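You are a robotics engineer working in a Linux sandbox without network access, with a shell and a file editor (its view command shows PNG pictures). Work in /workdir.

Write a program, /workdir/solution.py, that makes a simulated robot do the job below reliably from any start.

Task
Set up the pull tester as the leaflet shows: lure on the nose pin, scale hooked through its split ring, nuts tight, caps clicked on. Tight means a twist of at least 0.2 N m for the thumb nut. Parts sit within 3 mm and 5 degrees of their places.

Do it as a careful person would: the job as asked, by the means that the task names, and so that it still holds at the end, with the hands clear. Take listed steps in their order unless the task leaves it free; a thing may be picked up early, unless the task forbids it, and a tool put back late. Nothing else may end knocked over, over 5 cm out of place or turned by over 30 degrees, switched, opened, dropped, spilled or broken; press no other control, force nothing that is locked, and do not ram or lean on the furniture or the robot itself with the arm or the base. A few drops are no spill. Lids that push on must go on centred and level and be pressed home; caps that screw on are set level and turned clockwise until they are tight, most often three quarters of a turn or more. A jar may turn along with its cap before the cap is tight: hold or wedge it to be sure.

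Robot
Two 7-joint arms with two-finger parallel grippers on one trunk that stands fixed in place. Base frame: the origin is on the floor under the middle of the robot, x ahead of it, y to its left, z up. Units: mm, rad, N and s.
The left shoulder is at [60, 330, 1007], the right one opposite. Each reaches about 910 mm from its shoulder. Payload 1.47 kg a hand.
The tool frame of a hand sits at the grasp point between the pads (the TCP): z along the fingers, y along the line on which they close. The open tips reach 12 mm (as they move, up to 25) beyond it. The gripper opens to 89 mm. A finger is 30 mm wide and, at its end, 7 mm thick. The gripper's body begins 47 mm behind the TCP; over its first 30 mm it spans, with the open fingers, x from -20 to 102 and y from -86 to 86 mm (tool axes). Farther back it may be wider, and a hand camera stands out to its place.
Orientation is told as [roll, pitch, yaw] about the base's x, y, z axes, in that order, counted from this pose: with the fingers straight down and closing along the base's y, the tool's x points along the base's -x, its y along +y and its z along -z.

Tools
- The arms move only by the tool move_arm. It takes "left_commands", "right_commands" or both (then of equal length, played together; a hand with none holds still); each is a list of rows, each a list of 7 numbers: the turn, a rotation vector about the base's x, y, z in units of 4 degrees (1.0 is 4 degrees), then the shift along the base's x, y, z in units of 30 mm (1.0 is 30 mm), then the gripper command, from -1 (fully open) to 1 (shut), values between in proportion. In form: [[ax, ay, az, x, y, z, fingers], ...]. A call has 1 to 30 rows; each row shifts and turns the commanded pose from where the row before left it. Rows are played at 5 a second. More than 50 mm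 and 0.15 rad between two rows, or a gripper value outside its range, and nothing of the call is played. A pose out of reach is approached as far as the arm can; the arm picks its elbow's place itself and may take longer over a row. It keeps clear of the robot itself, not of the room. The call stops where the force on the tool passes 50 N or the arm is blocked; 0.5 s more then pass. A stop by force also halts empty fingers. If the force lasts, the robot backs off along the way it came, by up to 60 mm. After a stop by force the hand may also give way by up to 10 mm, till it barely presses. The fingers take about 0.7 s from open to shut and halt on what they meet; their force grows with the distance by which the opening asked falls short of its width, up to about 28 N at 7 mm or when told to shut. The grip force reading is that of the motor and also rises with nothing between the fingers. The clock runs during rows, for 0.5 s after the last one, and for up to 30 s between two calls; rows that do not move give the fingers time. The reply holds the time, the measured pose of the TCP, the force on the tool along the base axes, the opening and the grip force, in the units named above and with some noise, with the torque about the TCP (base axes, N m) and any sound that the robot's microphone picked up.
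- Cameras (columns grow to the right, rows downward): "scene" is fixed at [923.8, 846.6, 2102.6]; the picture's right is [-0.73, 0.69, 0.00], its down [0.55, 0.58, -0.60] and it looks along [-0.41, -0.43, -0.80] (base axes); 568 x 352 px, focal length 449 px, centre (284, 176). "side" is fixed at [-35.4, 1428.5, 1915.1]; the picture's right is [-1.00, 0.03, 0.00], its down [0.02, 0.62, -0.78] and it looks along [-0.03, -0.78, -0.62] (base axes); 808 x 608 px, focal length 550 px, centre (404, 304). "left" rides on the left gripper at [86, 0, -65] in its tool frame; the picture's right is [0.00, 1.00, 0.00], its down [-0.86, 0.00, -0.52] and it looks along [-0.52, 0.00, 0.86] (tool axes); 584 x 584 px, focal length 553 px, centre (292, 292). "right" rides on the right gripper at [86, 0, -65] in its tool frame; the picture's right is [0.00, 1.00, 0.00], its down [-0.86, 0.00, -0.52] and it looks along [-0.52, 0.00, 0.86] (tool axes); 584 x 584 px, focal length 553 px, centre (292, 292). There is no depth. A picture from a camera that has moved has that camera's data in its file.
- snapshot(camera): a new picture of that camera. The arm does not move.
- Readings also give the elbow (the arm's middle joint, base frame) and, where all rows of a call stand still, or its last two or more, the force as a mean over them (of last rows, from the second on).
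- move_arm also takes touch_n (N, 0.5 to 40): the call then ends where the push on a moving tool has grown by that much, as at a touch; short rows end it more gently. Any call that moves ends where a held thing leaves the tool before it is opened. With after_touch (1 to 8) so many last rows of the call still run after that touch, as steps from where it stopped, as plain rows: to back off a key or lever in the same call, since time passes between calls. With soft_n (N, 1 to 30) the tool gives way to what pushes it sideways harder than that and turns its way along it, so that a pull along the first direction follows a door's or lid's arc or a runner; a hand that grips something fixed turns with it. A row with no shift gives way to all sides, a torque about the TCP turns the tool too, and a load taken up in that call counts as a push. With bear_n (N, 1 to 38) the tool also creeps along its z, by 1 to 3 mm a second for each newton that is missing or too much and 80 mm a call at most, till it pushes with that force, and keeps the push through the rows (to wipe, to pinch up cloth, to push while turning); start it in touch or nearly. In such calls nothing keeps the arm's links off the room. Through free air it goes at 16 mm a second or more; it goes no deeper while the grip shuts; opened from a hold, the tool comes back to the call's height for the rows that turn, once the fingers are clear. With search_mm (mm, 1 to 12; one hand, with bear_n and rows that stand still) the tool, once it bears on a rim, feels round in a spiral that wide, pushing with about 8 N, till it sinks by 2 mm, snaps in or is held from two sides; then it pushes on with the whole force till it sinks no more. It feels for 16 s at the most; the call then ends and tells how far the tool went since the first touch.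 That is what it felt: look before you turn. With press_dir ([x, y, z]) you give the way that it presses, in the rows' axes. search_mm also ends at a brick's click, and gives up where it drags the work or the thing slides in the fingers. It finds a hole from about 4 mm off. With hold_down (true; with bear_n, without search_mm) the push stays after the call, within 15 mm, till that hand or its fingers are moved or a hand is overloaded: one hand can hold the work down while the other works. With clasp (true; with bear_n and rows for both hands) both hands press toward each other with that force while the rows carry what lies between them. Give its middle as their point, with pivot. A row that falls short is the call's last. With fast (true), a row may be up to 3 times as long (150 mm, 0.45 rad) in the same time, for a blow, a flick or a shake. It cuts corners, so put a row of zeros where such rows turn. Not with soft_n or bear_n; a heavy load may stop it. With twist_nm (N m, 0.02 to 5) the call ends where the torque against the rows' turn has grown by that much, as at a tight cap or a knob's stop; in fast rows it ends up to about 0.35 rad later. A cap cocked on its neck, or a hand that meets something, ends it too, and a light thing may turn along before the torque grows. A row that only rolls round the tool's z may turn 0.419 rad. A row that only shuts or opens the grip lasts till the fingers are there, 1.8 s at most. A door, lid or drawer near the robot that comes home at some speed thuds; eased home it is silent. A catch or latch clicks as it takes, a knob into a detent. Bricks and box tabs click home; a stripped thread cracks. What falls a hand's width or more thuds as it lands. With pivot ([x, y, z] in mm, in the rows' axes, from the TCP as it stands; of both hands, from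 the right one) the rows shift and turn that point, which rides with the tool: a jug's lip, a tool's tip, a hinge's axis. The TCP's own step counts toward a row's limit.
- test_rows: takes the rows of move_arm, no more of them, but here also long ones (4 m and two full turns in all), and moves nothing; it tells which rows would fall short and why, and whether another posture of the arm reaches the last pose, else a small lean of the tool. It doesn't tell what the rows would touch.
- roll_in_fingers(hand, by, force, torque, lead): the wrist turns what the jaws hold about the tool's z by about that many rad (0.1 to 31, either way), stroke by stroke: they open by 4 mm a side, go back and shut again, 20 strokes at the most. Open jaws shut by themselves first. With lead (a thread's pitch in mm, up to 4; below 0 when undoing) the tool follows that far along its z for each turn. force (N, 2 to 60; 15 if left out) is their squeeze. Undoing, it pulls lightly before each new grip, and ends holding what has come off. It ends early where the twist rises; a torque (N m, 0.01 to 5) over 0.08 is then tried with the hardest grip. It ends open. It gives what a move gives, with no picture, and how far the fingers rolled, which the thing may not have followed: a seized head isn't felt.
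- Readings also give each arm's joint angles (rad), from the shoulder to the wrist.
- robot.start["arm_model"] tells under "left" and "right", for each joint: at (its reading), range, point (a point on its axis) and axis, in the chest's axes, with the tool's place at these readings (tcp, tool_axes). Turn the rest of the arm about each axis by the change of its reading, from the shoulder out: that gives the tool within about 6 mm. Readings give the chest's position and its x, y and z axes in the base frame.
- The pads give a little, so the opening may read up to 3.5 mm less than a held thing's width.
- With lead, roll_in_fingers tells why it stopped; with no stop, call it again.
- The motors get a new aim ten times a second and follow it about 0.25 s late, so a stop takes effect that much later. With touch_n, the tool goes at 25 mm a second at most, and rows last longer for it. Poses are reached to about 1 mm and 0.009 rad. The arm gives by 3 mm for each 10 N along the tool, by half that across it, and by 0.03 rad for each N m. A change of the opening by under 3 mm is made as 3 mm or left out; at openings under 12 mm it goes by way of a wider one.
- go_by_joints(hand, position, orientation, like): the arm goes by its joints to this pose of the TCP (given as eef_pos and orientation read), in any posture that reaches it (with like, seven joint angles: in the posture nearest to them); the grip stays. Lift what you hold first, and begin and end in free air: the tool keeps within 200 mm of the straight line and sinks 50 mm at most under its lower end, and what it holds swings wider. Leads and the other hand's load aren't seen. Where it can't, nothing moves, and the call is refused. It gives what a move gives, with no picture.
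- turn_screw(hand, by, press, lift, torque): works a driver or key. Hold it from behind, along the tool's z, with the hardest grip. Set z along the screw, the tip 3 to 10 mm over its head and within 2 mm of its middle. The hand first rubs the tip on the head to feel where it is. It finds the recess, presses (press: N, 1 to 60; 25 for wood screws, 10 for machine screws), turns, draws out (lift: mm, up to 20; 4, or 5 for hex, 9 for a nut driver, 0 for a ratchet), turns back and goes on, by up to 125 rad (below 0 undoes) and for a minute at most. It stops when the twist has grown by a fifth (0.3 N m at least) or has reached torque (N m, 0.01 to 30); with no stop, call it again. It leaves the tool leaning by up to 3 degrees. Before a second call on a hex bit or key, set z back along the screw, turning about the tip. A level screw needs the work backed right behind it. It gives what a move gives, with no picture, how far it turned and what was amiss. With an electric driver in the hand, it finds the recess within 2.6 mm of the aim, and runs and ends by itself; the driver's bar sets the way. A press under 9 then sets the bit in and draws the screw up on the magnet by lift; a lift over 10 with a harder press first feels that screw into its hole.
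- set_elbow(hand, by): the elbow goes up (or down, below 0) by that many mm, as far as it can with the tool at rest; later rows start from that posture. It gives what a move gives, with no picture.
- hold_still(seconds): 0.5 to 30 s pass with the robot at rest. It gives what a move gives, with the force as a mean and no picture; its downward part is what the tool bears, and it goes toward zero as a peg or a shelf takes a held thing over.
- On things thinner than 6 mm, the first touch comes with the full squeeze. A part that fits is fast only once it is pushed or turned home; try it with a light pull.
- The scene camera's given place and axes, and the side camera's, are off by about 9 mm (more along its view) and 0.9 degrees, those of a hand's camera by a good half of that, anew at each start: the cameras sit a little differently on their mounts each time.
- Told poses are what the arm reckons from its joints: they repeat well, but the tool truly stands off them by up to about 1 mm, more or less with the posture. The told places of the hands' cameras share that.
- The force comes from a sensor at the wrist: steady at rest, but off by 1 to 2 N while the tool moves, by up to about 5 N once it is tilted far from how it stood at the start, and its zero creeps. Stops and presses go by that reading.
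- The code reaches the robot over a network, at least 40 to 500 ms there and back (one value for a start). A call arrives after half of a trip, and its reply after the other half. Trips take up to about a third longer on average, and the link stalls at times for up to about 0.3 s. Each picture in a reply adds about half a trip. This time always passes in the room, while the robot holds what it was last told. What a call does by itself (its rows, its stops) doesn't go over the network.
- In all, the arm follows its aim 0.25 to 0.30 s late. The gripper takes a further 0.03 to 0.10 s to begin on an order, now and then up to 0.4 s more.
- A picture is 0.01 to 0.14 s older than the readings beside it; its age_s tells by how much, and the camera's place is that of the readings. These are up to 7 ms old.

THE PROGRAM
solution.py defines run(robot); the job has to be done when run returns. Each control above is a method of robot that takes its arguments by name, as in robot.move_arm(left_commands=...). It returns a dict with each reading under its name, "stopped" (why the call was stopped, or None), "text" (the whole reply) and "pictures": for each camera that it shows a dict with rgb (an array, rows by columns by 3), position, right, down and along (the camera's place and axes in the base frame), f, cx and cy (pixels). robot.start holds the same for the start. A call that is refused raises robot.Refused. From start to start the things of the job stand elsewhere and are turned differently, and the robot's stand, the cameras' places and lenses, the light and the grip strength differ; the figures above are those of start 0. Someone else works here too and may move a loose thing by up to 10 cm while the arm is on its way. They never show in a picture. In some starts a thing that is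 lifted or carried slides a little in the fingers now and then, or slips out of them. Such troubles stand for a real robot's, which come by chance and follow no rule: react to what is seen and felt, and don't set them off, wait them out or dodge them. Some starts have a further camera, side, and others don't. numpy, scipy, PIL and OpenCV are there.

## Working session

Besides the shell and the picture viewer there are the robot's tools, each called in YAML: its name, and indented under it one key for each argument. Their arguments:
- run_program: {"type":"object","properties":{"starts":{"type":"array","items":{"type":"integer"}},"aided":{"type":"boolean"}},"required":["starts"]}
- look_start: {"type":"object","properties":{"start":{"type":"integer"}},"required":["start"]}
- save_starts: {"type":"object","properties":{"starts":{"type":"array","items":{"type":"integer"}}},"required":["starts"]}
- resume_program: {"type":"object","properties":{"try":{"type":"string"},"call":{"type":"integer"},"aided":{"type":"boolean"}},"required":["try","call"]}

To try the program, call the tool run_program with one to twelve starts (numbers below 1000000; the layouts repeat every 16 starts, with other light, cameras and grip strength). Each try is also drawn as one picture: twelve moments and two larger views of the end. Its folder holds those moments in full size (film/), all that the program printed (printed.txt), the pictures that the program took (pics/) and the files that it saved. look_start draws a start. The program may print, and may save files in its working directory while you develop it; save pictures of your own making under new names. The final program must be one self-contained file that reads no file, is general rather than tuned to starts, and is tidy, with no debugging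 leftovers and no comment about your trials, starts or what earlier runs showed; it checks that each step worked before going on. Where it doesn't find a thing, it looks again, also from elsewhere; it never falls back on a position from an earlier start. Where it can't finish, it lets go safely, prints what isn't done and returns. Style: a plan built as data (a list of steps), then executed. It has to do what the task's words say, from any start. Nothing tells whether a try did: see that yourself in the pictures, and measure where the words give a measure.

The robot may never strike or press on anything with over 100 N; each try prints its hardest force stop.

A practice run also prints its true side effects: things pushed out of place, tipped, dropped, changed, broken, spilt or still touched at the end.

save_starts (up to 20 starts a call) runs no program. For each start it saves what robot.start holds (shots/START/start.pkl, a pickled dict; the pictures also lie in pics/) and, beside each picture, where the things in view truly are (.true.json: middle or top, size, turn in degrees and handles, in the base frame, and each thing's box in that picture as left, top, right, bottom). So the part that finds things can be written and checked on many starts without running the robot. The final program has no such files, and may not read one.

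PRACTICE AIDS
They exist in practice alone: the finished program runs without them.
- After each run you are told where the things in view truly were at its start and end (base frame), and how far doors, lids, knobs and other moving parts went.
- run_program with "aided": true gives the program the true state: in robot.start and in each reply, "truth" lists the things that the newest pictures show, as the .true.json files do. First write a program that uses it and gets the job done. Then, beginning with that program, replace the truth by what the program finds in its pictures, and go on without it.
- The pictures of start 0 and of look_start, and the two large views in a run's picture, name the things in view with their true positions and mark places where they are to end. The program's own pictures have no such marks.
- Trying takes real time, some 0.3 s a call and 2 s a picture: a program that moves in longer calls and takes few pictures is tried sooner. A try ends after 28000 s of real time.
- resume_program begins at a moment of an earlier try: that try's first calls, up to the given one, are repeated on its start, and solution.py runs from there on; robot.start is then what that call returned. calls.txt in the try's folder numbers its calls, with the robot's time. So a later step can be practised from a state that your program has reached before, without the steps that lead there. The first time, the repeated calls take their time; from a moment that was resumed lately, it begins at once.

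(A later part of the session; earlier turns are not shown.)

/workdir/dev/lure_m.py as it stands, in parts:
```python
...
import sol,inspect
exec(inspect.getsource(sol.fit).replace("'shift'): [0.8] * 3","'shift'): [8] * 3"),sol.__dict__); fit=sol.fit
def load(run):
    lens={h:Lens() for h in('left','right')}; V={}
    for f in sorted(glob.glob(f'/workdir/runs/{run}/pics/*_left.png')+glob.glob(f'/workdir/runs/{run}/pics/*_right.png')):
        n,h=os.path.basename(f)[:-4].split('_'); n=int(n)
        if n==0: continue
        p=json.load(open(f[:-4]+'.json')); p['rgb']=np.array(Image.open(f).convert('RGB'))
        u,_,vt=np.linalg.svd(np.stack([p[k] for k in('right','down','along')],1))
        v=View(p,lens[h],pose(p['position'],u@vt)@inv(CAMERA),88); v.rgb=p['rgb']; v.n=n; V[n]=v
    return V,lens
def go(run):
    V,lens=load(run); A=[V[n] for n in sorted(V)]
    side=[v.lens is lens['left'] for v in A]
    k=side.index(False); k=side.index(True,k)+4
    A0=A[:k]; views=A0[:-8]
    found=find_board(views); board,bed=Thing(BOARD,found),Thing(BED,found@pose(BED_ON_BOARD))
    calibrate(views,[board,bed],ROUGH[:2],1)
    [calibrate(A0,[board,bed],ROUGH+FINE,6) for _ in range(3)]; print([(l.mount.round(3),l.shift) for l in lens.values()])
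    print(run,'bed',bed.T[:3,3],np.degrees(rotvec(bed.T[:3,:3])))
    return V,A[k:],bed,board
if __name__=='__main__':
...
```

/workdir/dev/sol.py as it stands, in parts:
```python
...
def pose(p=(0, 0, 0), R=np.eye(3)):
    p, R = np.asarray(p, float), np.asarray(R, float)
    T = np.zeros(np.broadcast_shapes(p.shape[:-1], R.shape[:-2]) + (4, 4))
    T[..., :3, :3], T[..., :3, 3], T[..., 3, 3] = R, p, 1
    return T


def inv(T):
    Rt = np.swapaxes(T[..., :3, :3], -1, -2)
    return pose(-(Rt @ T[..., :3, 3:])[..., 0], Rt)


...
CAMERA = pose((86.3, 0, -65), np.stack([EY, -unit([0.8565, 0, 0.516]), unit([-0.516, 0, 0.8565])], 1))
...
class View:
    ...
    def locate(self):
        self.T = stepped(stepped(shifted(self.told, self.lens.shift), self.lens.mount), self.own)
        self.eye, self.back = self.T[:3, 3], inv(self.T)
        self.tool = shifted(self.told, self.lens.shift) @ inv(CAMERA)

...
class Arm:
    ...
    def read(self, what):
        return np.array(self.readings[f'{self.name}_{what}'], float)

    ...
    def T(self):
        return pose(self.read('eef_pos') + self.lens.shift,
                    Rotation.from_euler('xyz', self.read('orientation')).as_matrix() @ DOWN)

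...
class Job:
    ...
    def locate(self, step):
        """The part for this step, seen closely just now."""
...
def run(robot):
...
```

View /workdir/data/lure_fit.png

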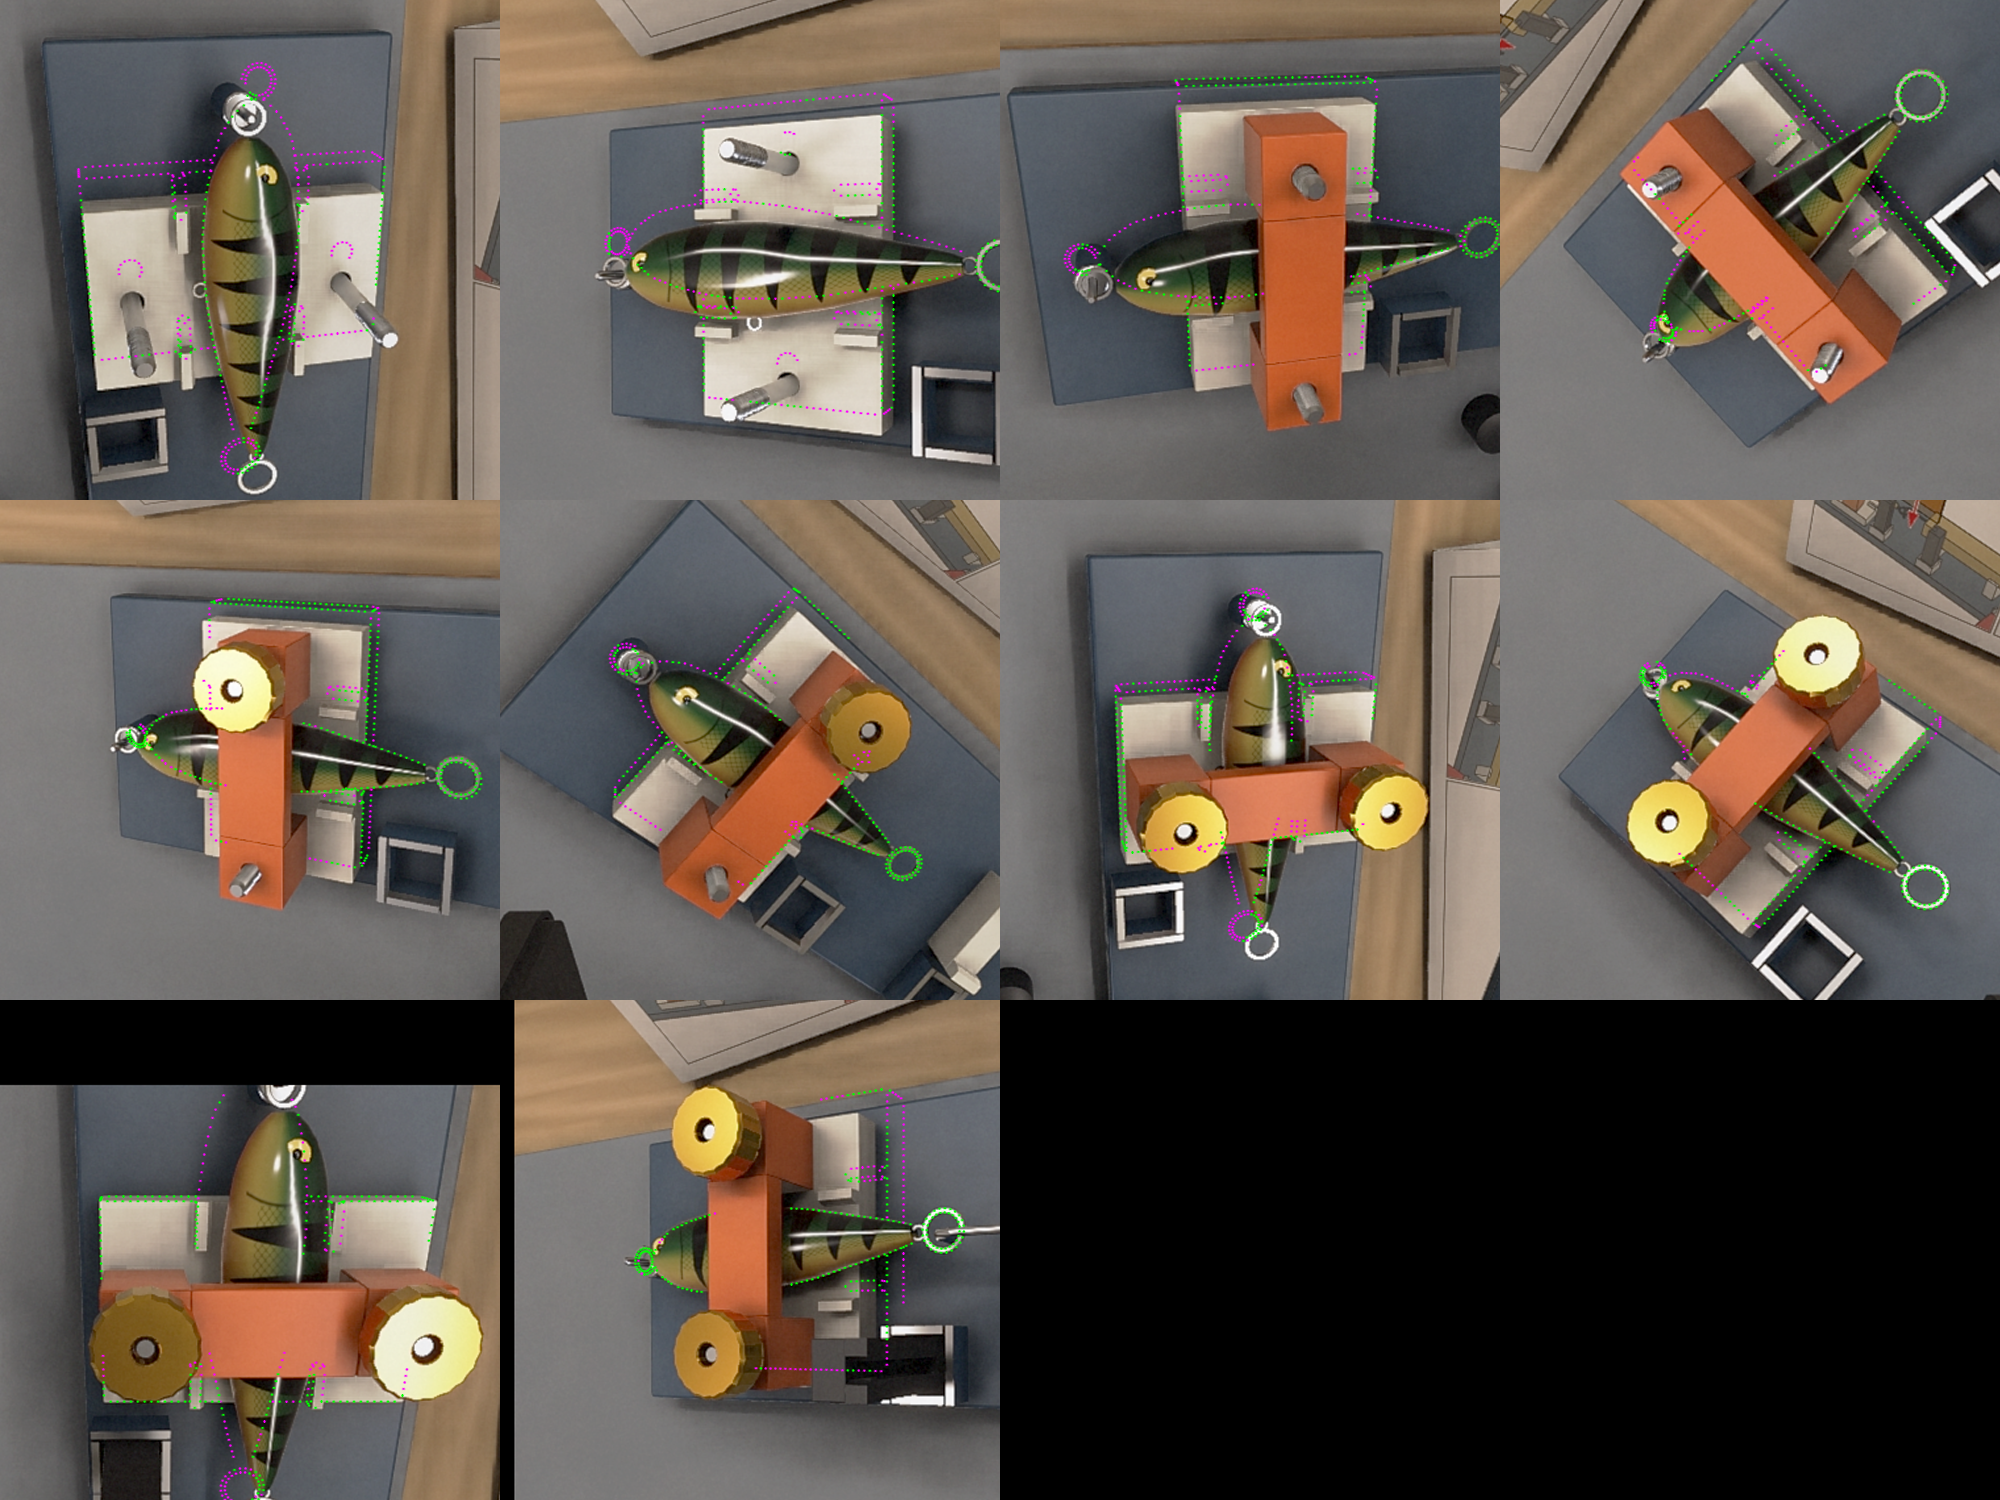

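save_starts:
  starts: [140]

```text
shots/140: start.pkl, pics/000_scene.true.json, pics/000_right.true.json, pics/000_left.true.json, pics/000_side.true.json
```

```bash
cd /workdir/dev; python3 - <<'E'
s=open('lure_m.py').read()
s=s.replace("    for f in sorted(glob","""    st=pickle.load(open('/workdir/shots/%s/start.pkl'%run.split('start')[1],'rb')); OFF={}
    for h in lens:
        p=st['pictures'][h]; u,_,vt=np.linalg.svd(np.stack([p[k] for k in('right','down','along')],1)); T=pose(p['position'],u@vt)@inv(CAMERA)
        OFF[h]=T[:3,:3].T@(T[:3,3]-st[h+'_eef_pos']); print(h,OFF[h])
    for f in sorted(glob""")
s=s.replace("pose(p['position'],u@vt)@inv(CAMERA),88)","pose(p['position'],u@vt)@inv(CAMERA)@pose(-OFF[h]),88)")
open('lure_m.py','w').write(s)
E
time python3 lure_m.py 026_start140
```

```text
left [-0.46 -0.08 -0.11]
right [-1.33 -0.88  0.43]
[(array([ 0.43, -6.17, -1.74,  0.  ,  0.  ,  0.01]), array([-0.67, -1.28, -0.67])), (array([-8.7 ,  0.28, -6.54, -0.01, -0.  ,  0.  ]), array([-0.75,  0.05,  0.34]))]
026_start140 bed [755.9  142.01 765.04] [-0.01 -0.    0.03]
(151, 154) bed moved [-0.46  0.48  0.05] cradle [0.93 2.79 0.04] lure mid [1.38 1.07 0.74] abs [756.14 247.88 786.81] turn [-1.16  4.83 -3.  ] nose [ 4.37  1.   -0.57] tail [-1.51  1.14  2.  ]
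(187, 190) bed moved [-1.39  1.33 -0.14] cradle [1.09 2.41 0.39] lure mid [0.53 3.11 1.58] abs [755.25 250.76 787.47] turn [-5.8  -4.05  0.63] nose [ 0.09  2.8  -4.31] tail [0.95 3.4  7.29]
(349, 352) bed moved [-3.38 -1.33  0.15] cradle [ 1.92  1.46 -0.12] lure mid [-1.4   1.3   2.25] abs [752.34 246.3  788.43] turn [-4.91 -5.67  3.54] nose [-4.74  1.02 -2.89] tail [1.82 1.58 7.24]
(455, 459) bed moved [-0.38 -1.38  0.08] cradle [ 1.42 -0.34  0.01] lure mid [-2.18 -1.24 -0.59] abs [752.07 243.7  785.51] turn [1.68 2.33 1.2 ] nose [-3.36 -1.29  1.13] tail [-1.04 -1.19 -2.27]
(735, 738) bed moved [-0.85  0.55 -0.1 ] cradle [ 0.9  -6.67  0.12] lure mid [-3.24  0.96  0.97] abs [751.49 247.85 786.89] turn [-0.49  1.36  1.3 ] nose [-4.57  0.94  0.48] tail [-1.96  0.98  1.44]
real	0m41.898s
user	0m39.980s
sys	0m1.835s
```

View /workdir/data/lure_fit.png

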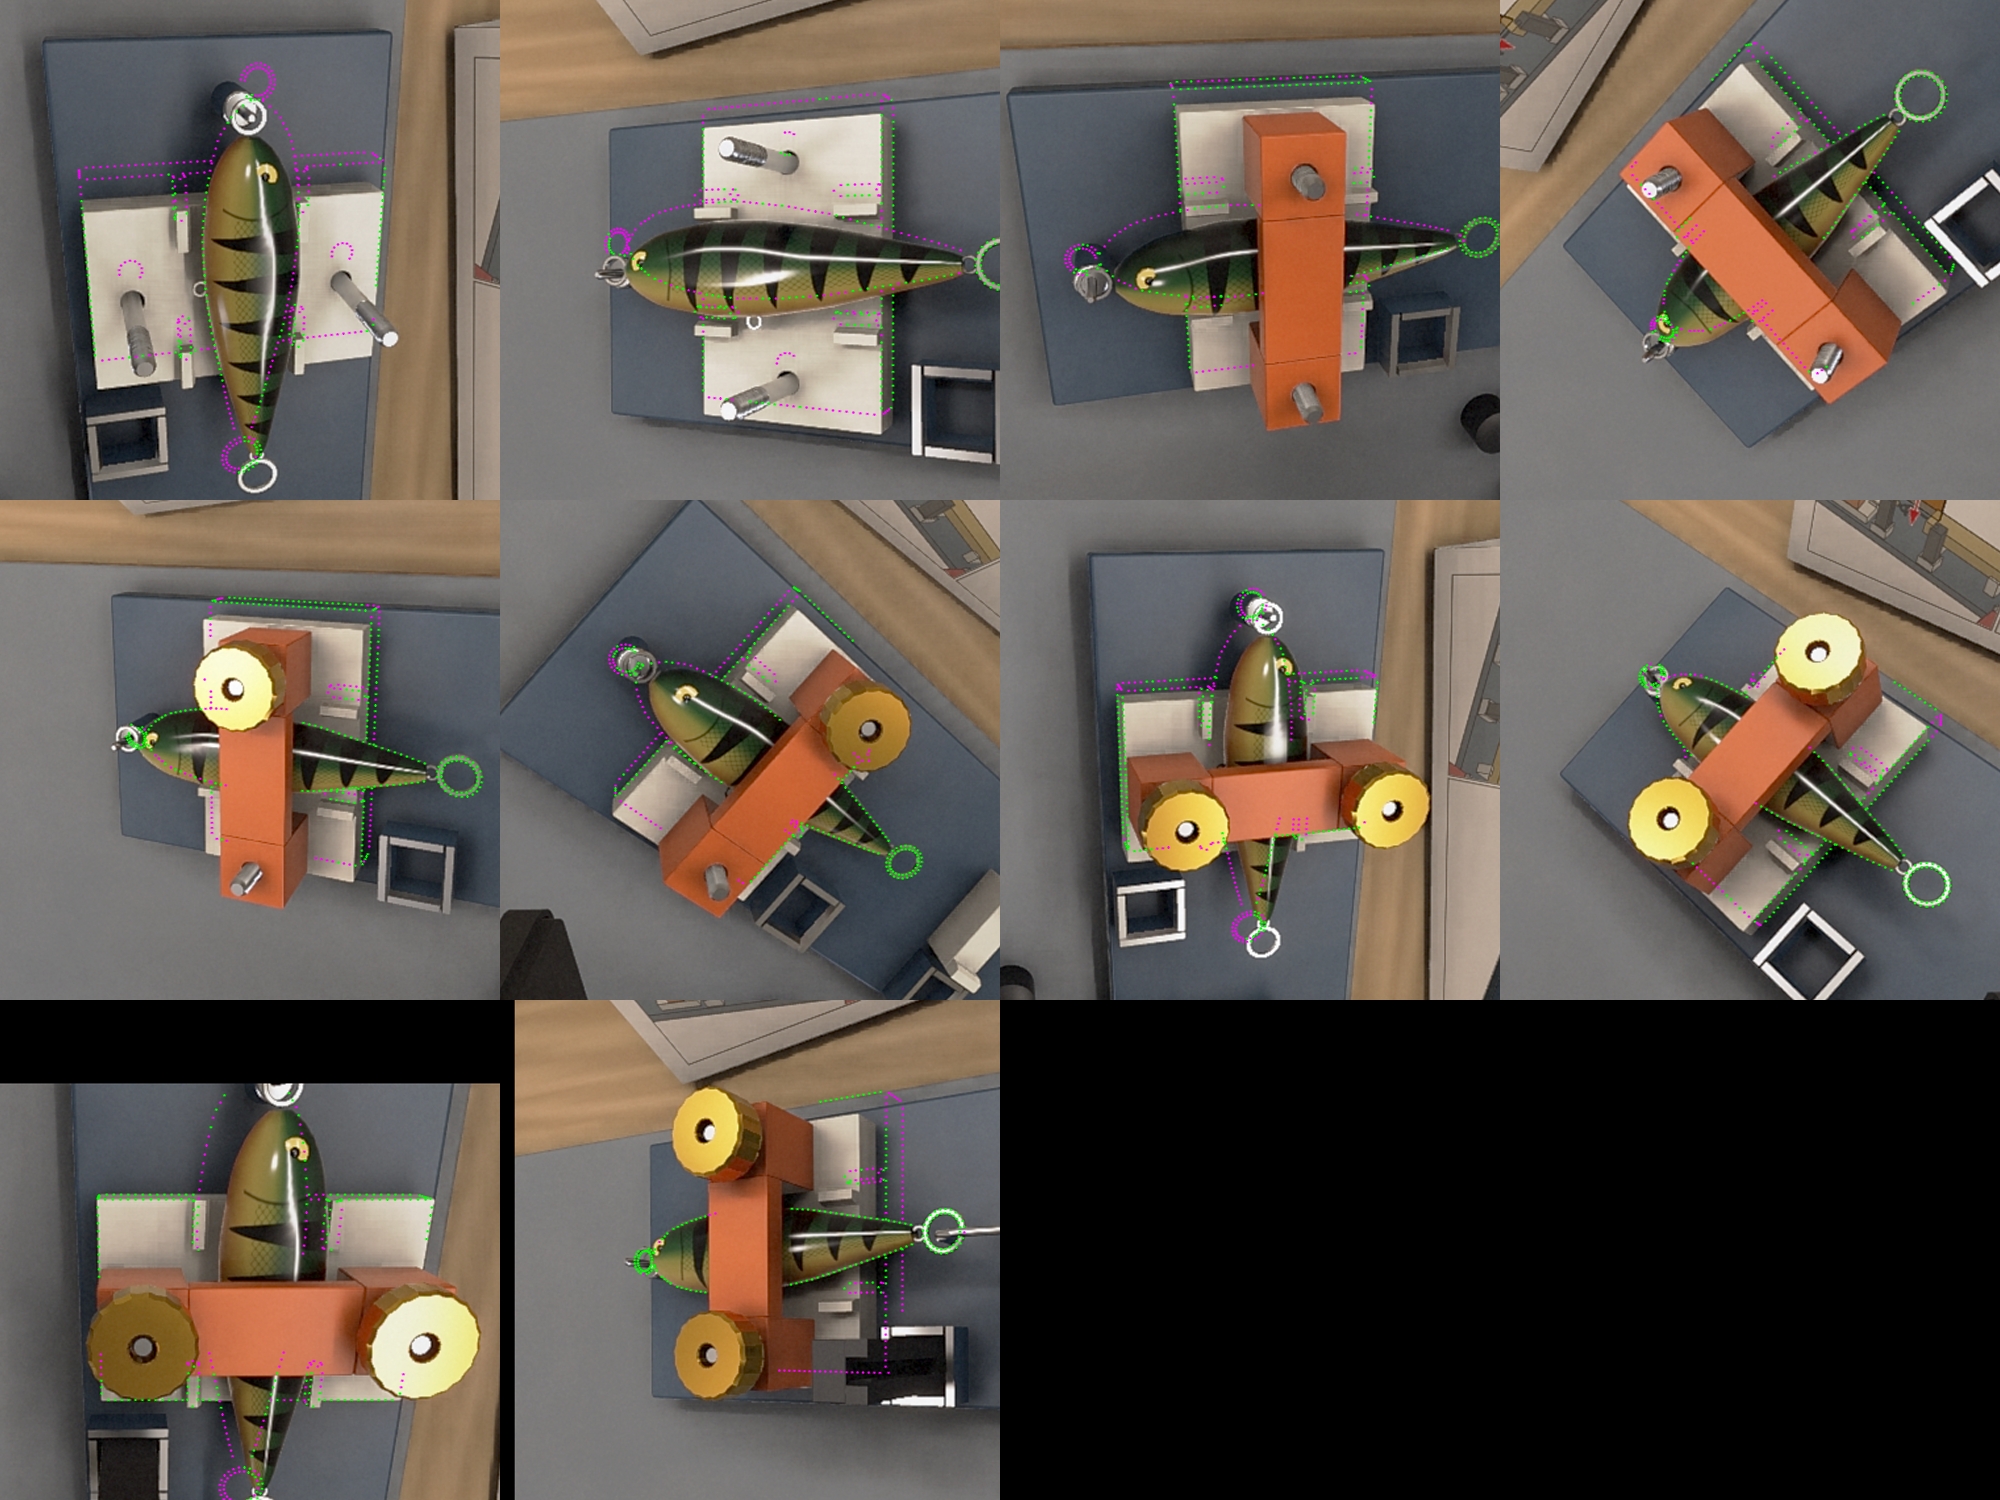

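```bash
cd /workdir/dev; python3 - <<'E'
s=open('lure_m.py').read()
s=s.replace("    return V,A[k:],bed,board","    [v.locate() for v in A]\n    return V,A[k:],bed,board")
s=s.replace("'shift'): [8] * 3","'shift'): [0.8] * 3")
open('lure_m.py','w').write(s)
E
time python3 lure_m.py 026_start140
```

```text
left [-0.46 -0.08 -0.11]
right [-1.33 -0.88  0.43]
[(array([ 0.43, -6.44, -1.21,  0.  ,  0.  ,  0.01]), array([-0.06, -0.64, -0.2 ])), (array([-8.71,  0.28, -6.59, -0.01, -0.  ,  0.  ]), array([0.06, 0.64, 0.2 ]))]
026_start140 bed [756.71 142.64 764.96] [-0.01 -0.    0.03]
(151, 154) bed moved [-0.26  0.12  0.36] cradle [ 0.39  0.4  -0.18] lure mid [ 1.93 -1.18  0.33] abs [758.56 245.89 786.63] turn [-0.23  0.81  1.36] nose [ 0.55 -1.19  0.11] tail [ 3.27 -1.16  0.55]
(187, 190) bed moved [-0.25  0.05  0.35] cradle [ 0.48  0.24 -0.1 ] lure mid [ 2.05 -1.19  0.29] abs [758.62 245.81 786.58] turn [-0.12 -0.66  1.3 ] nose [ 0.73 -1.2   0.16] tail [ 3.33 -1.18  0.42]
(349, 352) bed moved [-0.25  0.14  0.22] cradle [ 0.59  0.29 -0.28] lure mid [ 2.17 -1.16  0.34] abs [758.51 245.94 786.5 ] turn [ 0.28 -1.9   0.98] nose [ 1.16 -1.17  0.61] tail [ 3.14 -1.15  0.08]
(455, 459) bed moved [-0.48  0.17  0.37] cradle [ 0.26  0.39 -0.16] lure mid [ 1.72 -1.11  0.4 ] abs [758.06 246.01 786.71] turn [-0.3   0.59  1.32] nose [ 0.38 -1.13  0.1 ] tail [ 3.02 -1.1   0.69]
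(735, 738) bed moved [ 0.06 -0.04  0.39] cradle [ 0.11  0.14 -0.09] lure mid [ 1.67 -1.47  0.4 ] abs [758.58 245.44 786.73] turn [-0.44  3.04  1.18] nose [ 0.45 -1.48 -0.01] tail [ 2.84 -1.46  0.8 ]
real	0m48.392s
user	0m47.567s
sys	0m0.702s
```

View /workdir/data/lure_fit.png

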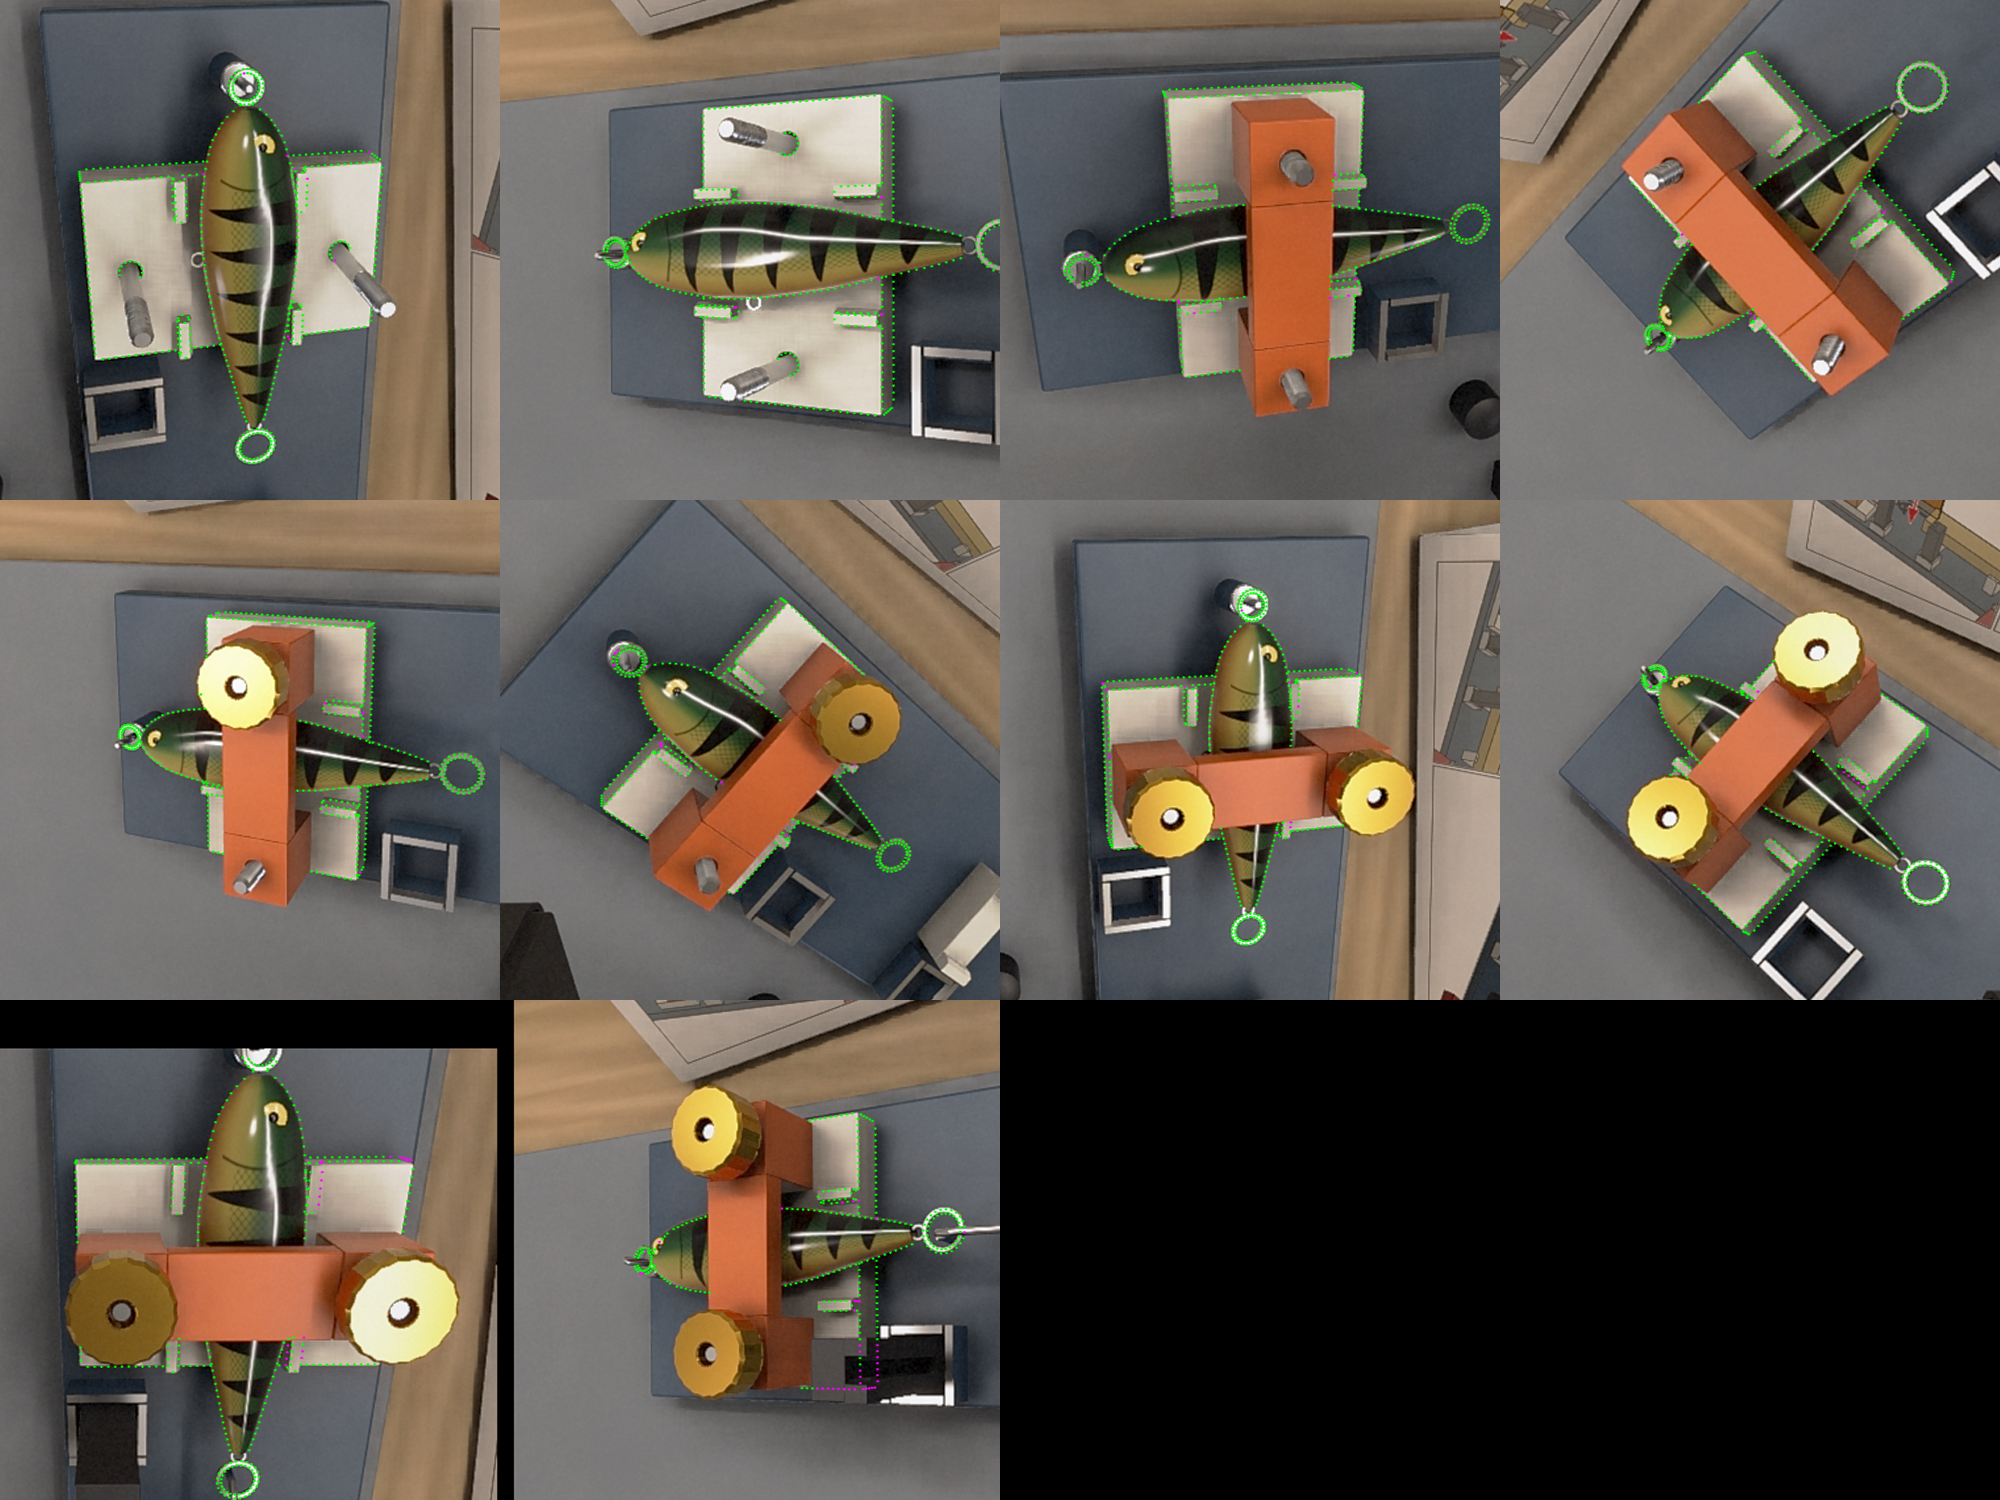

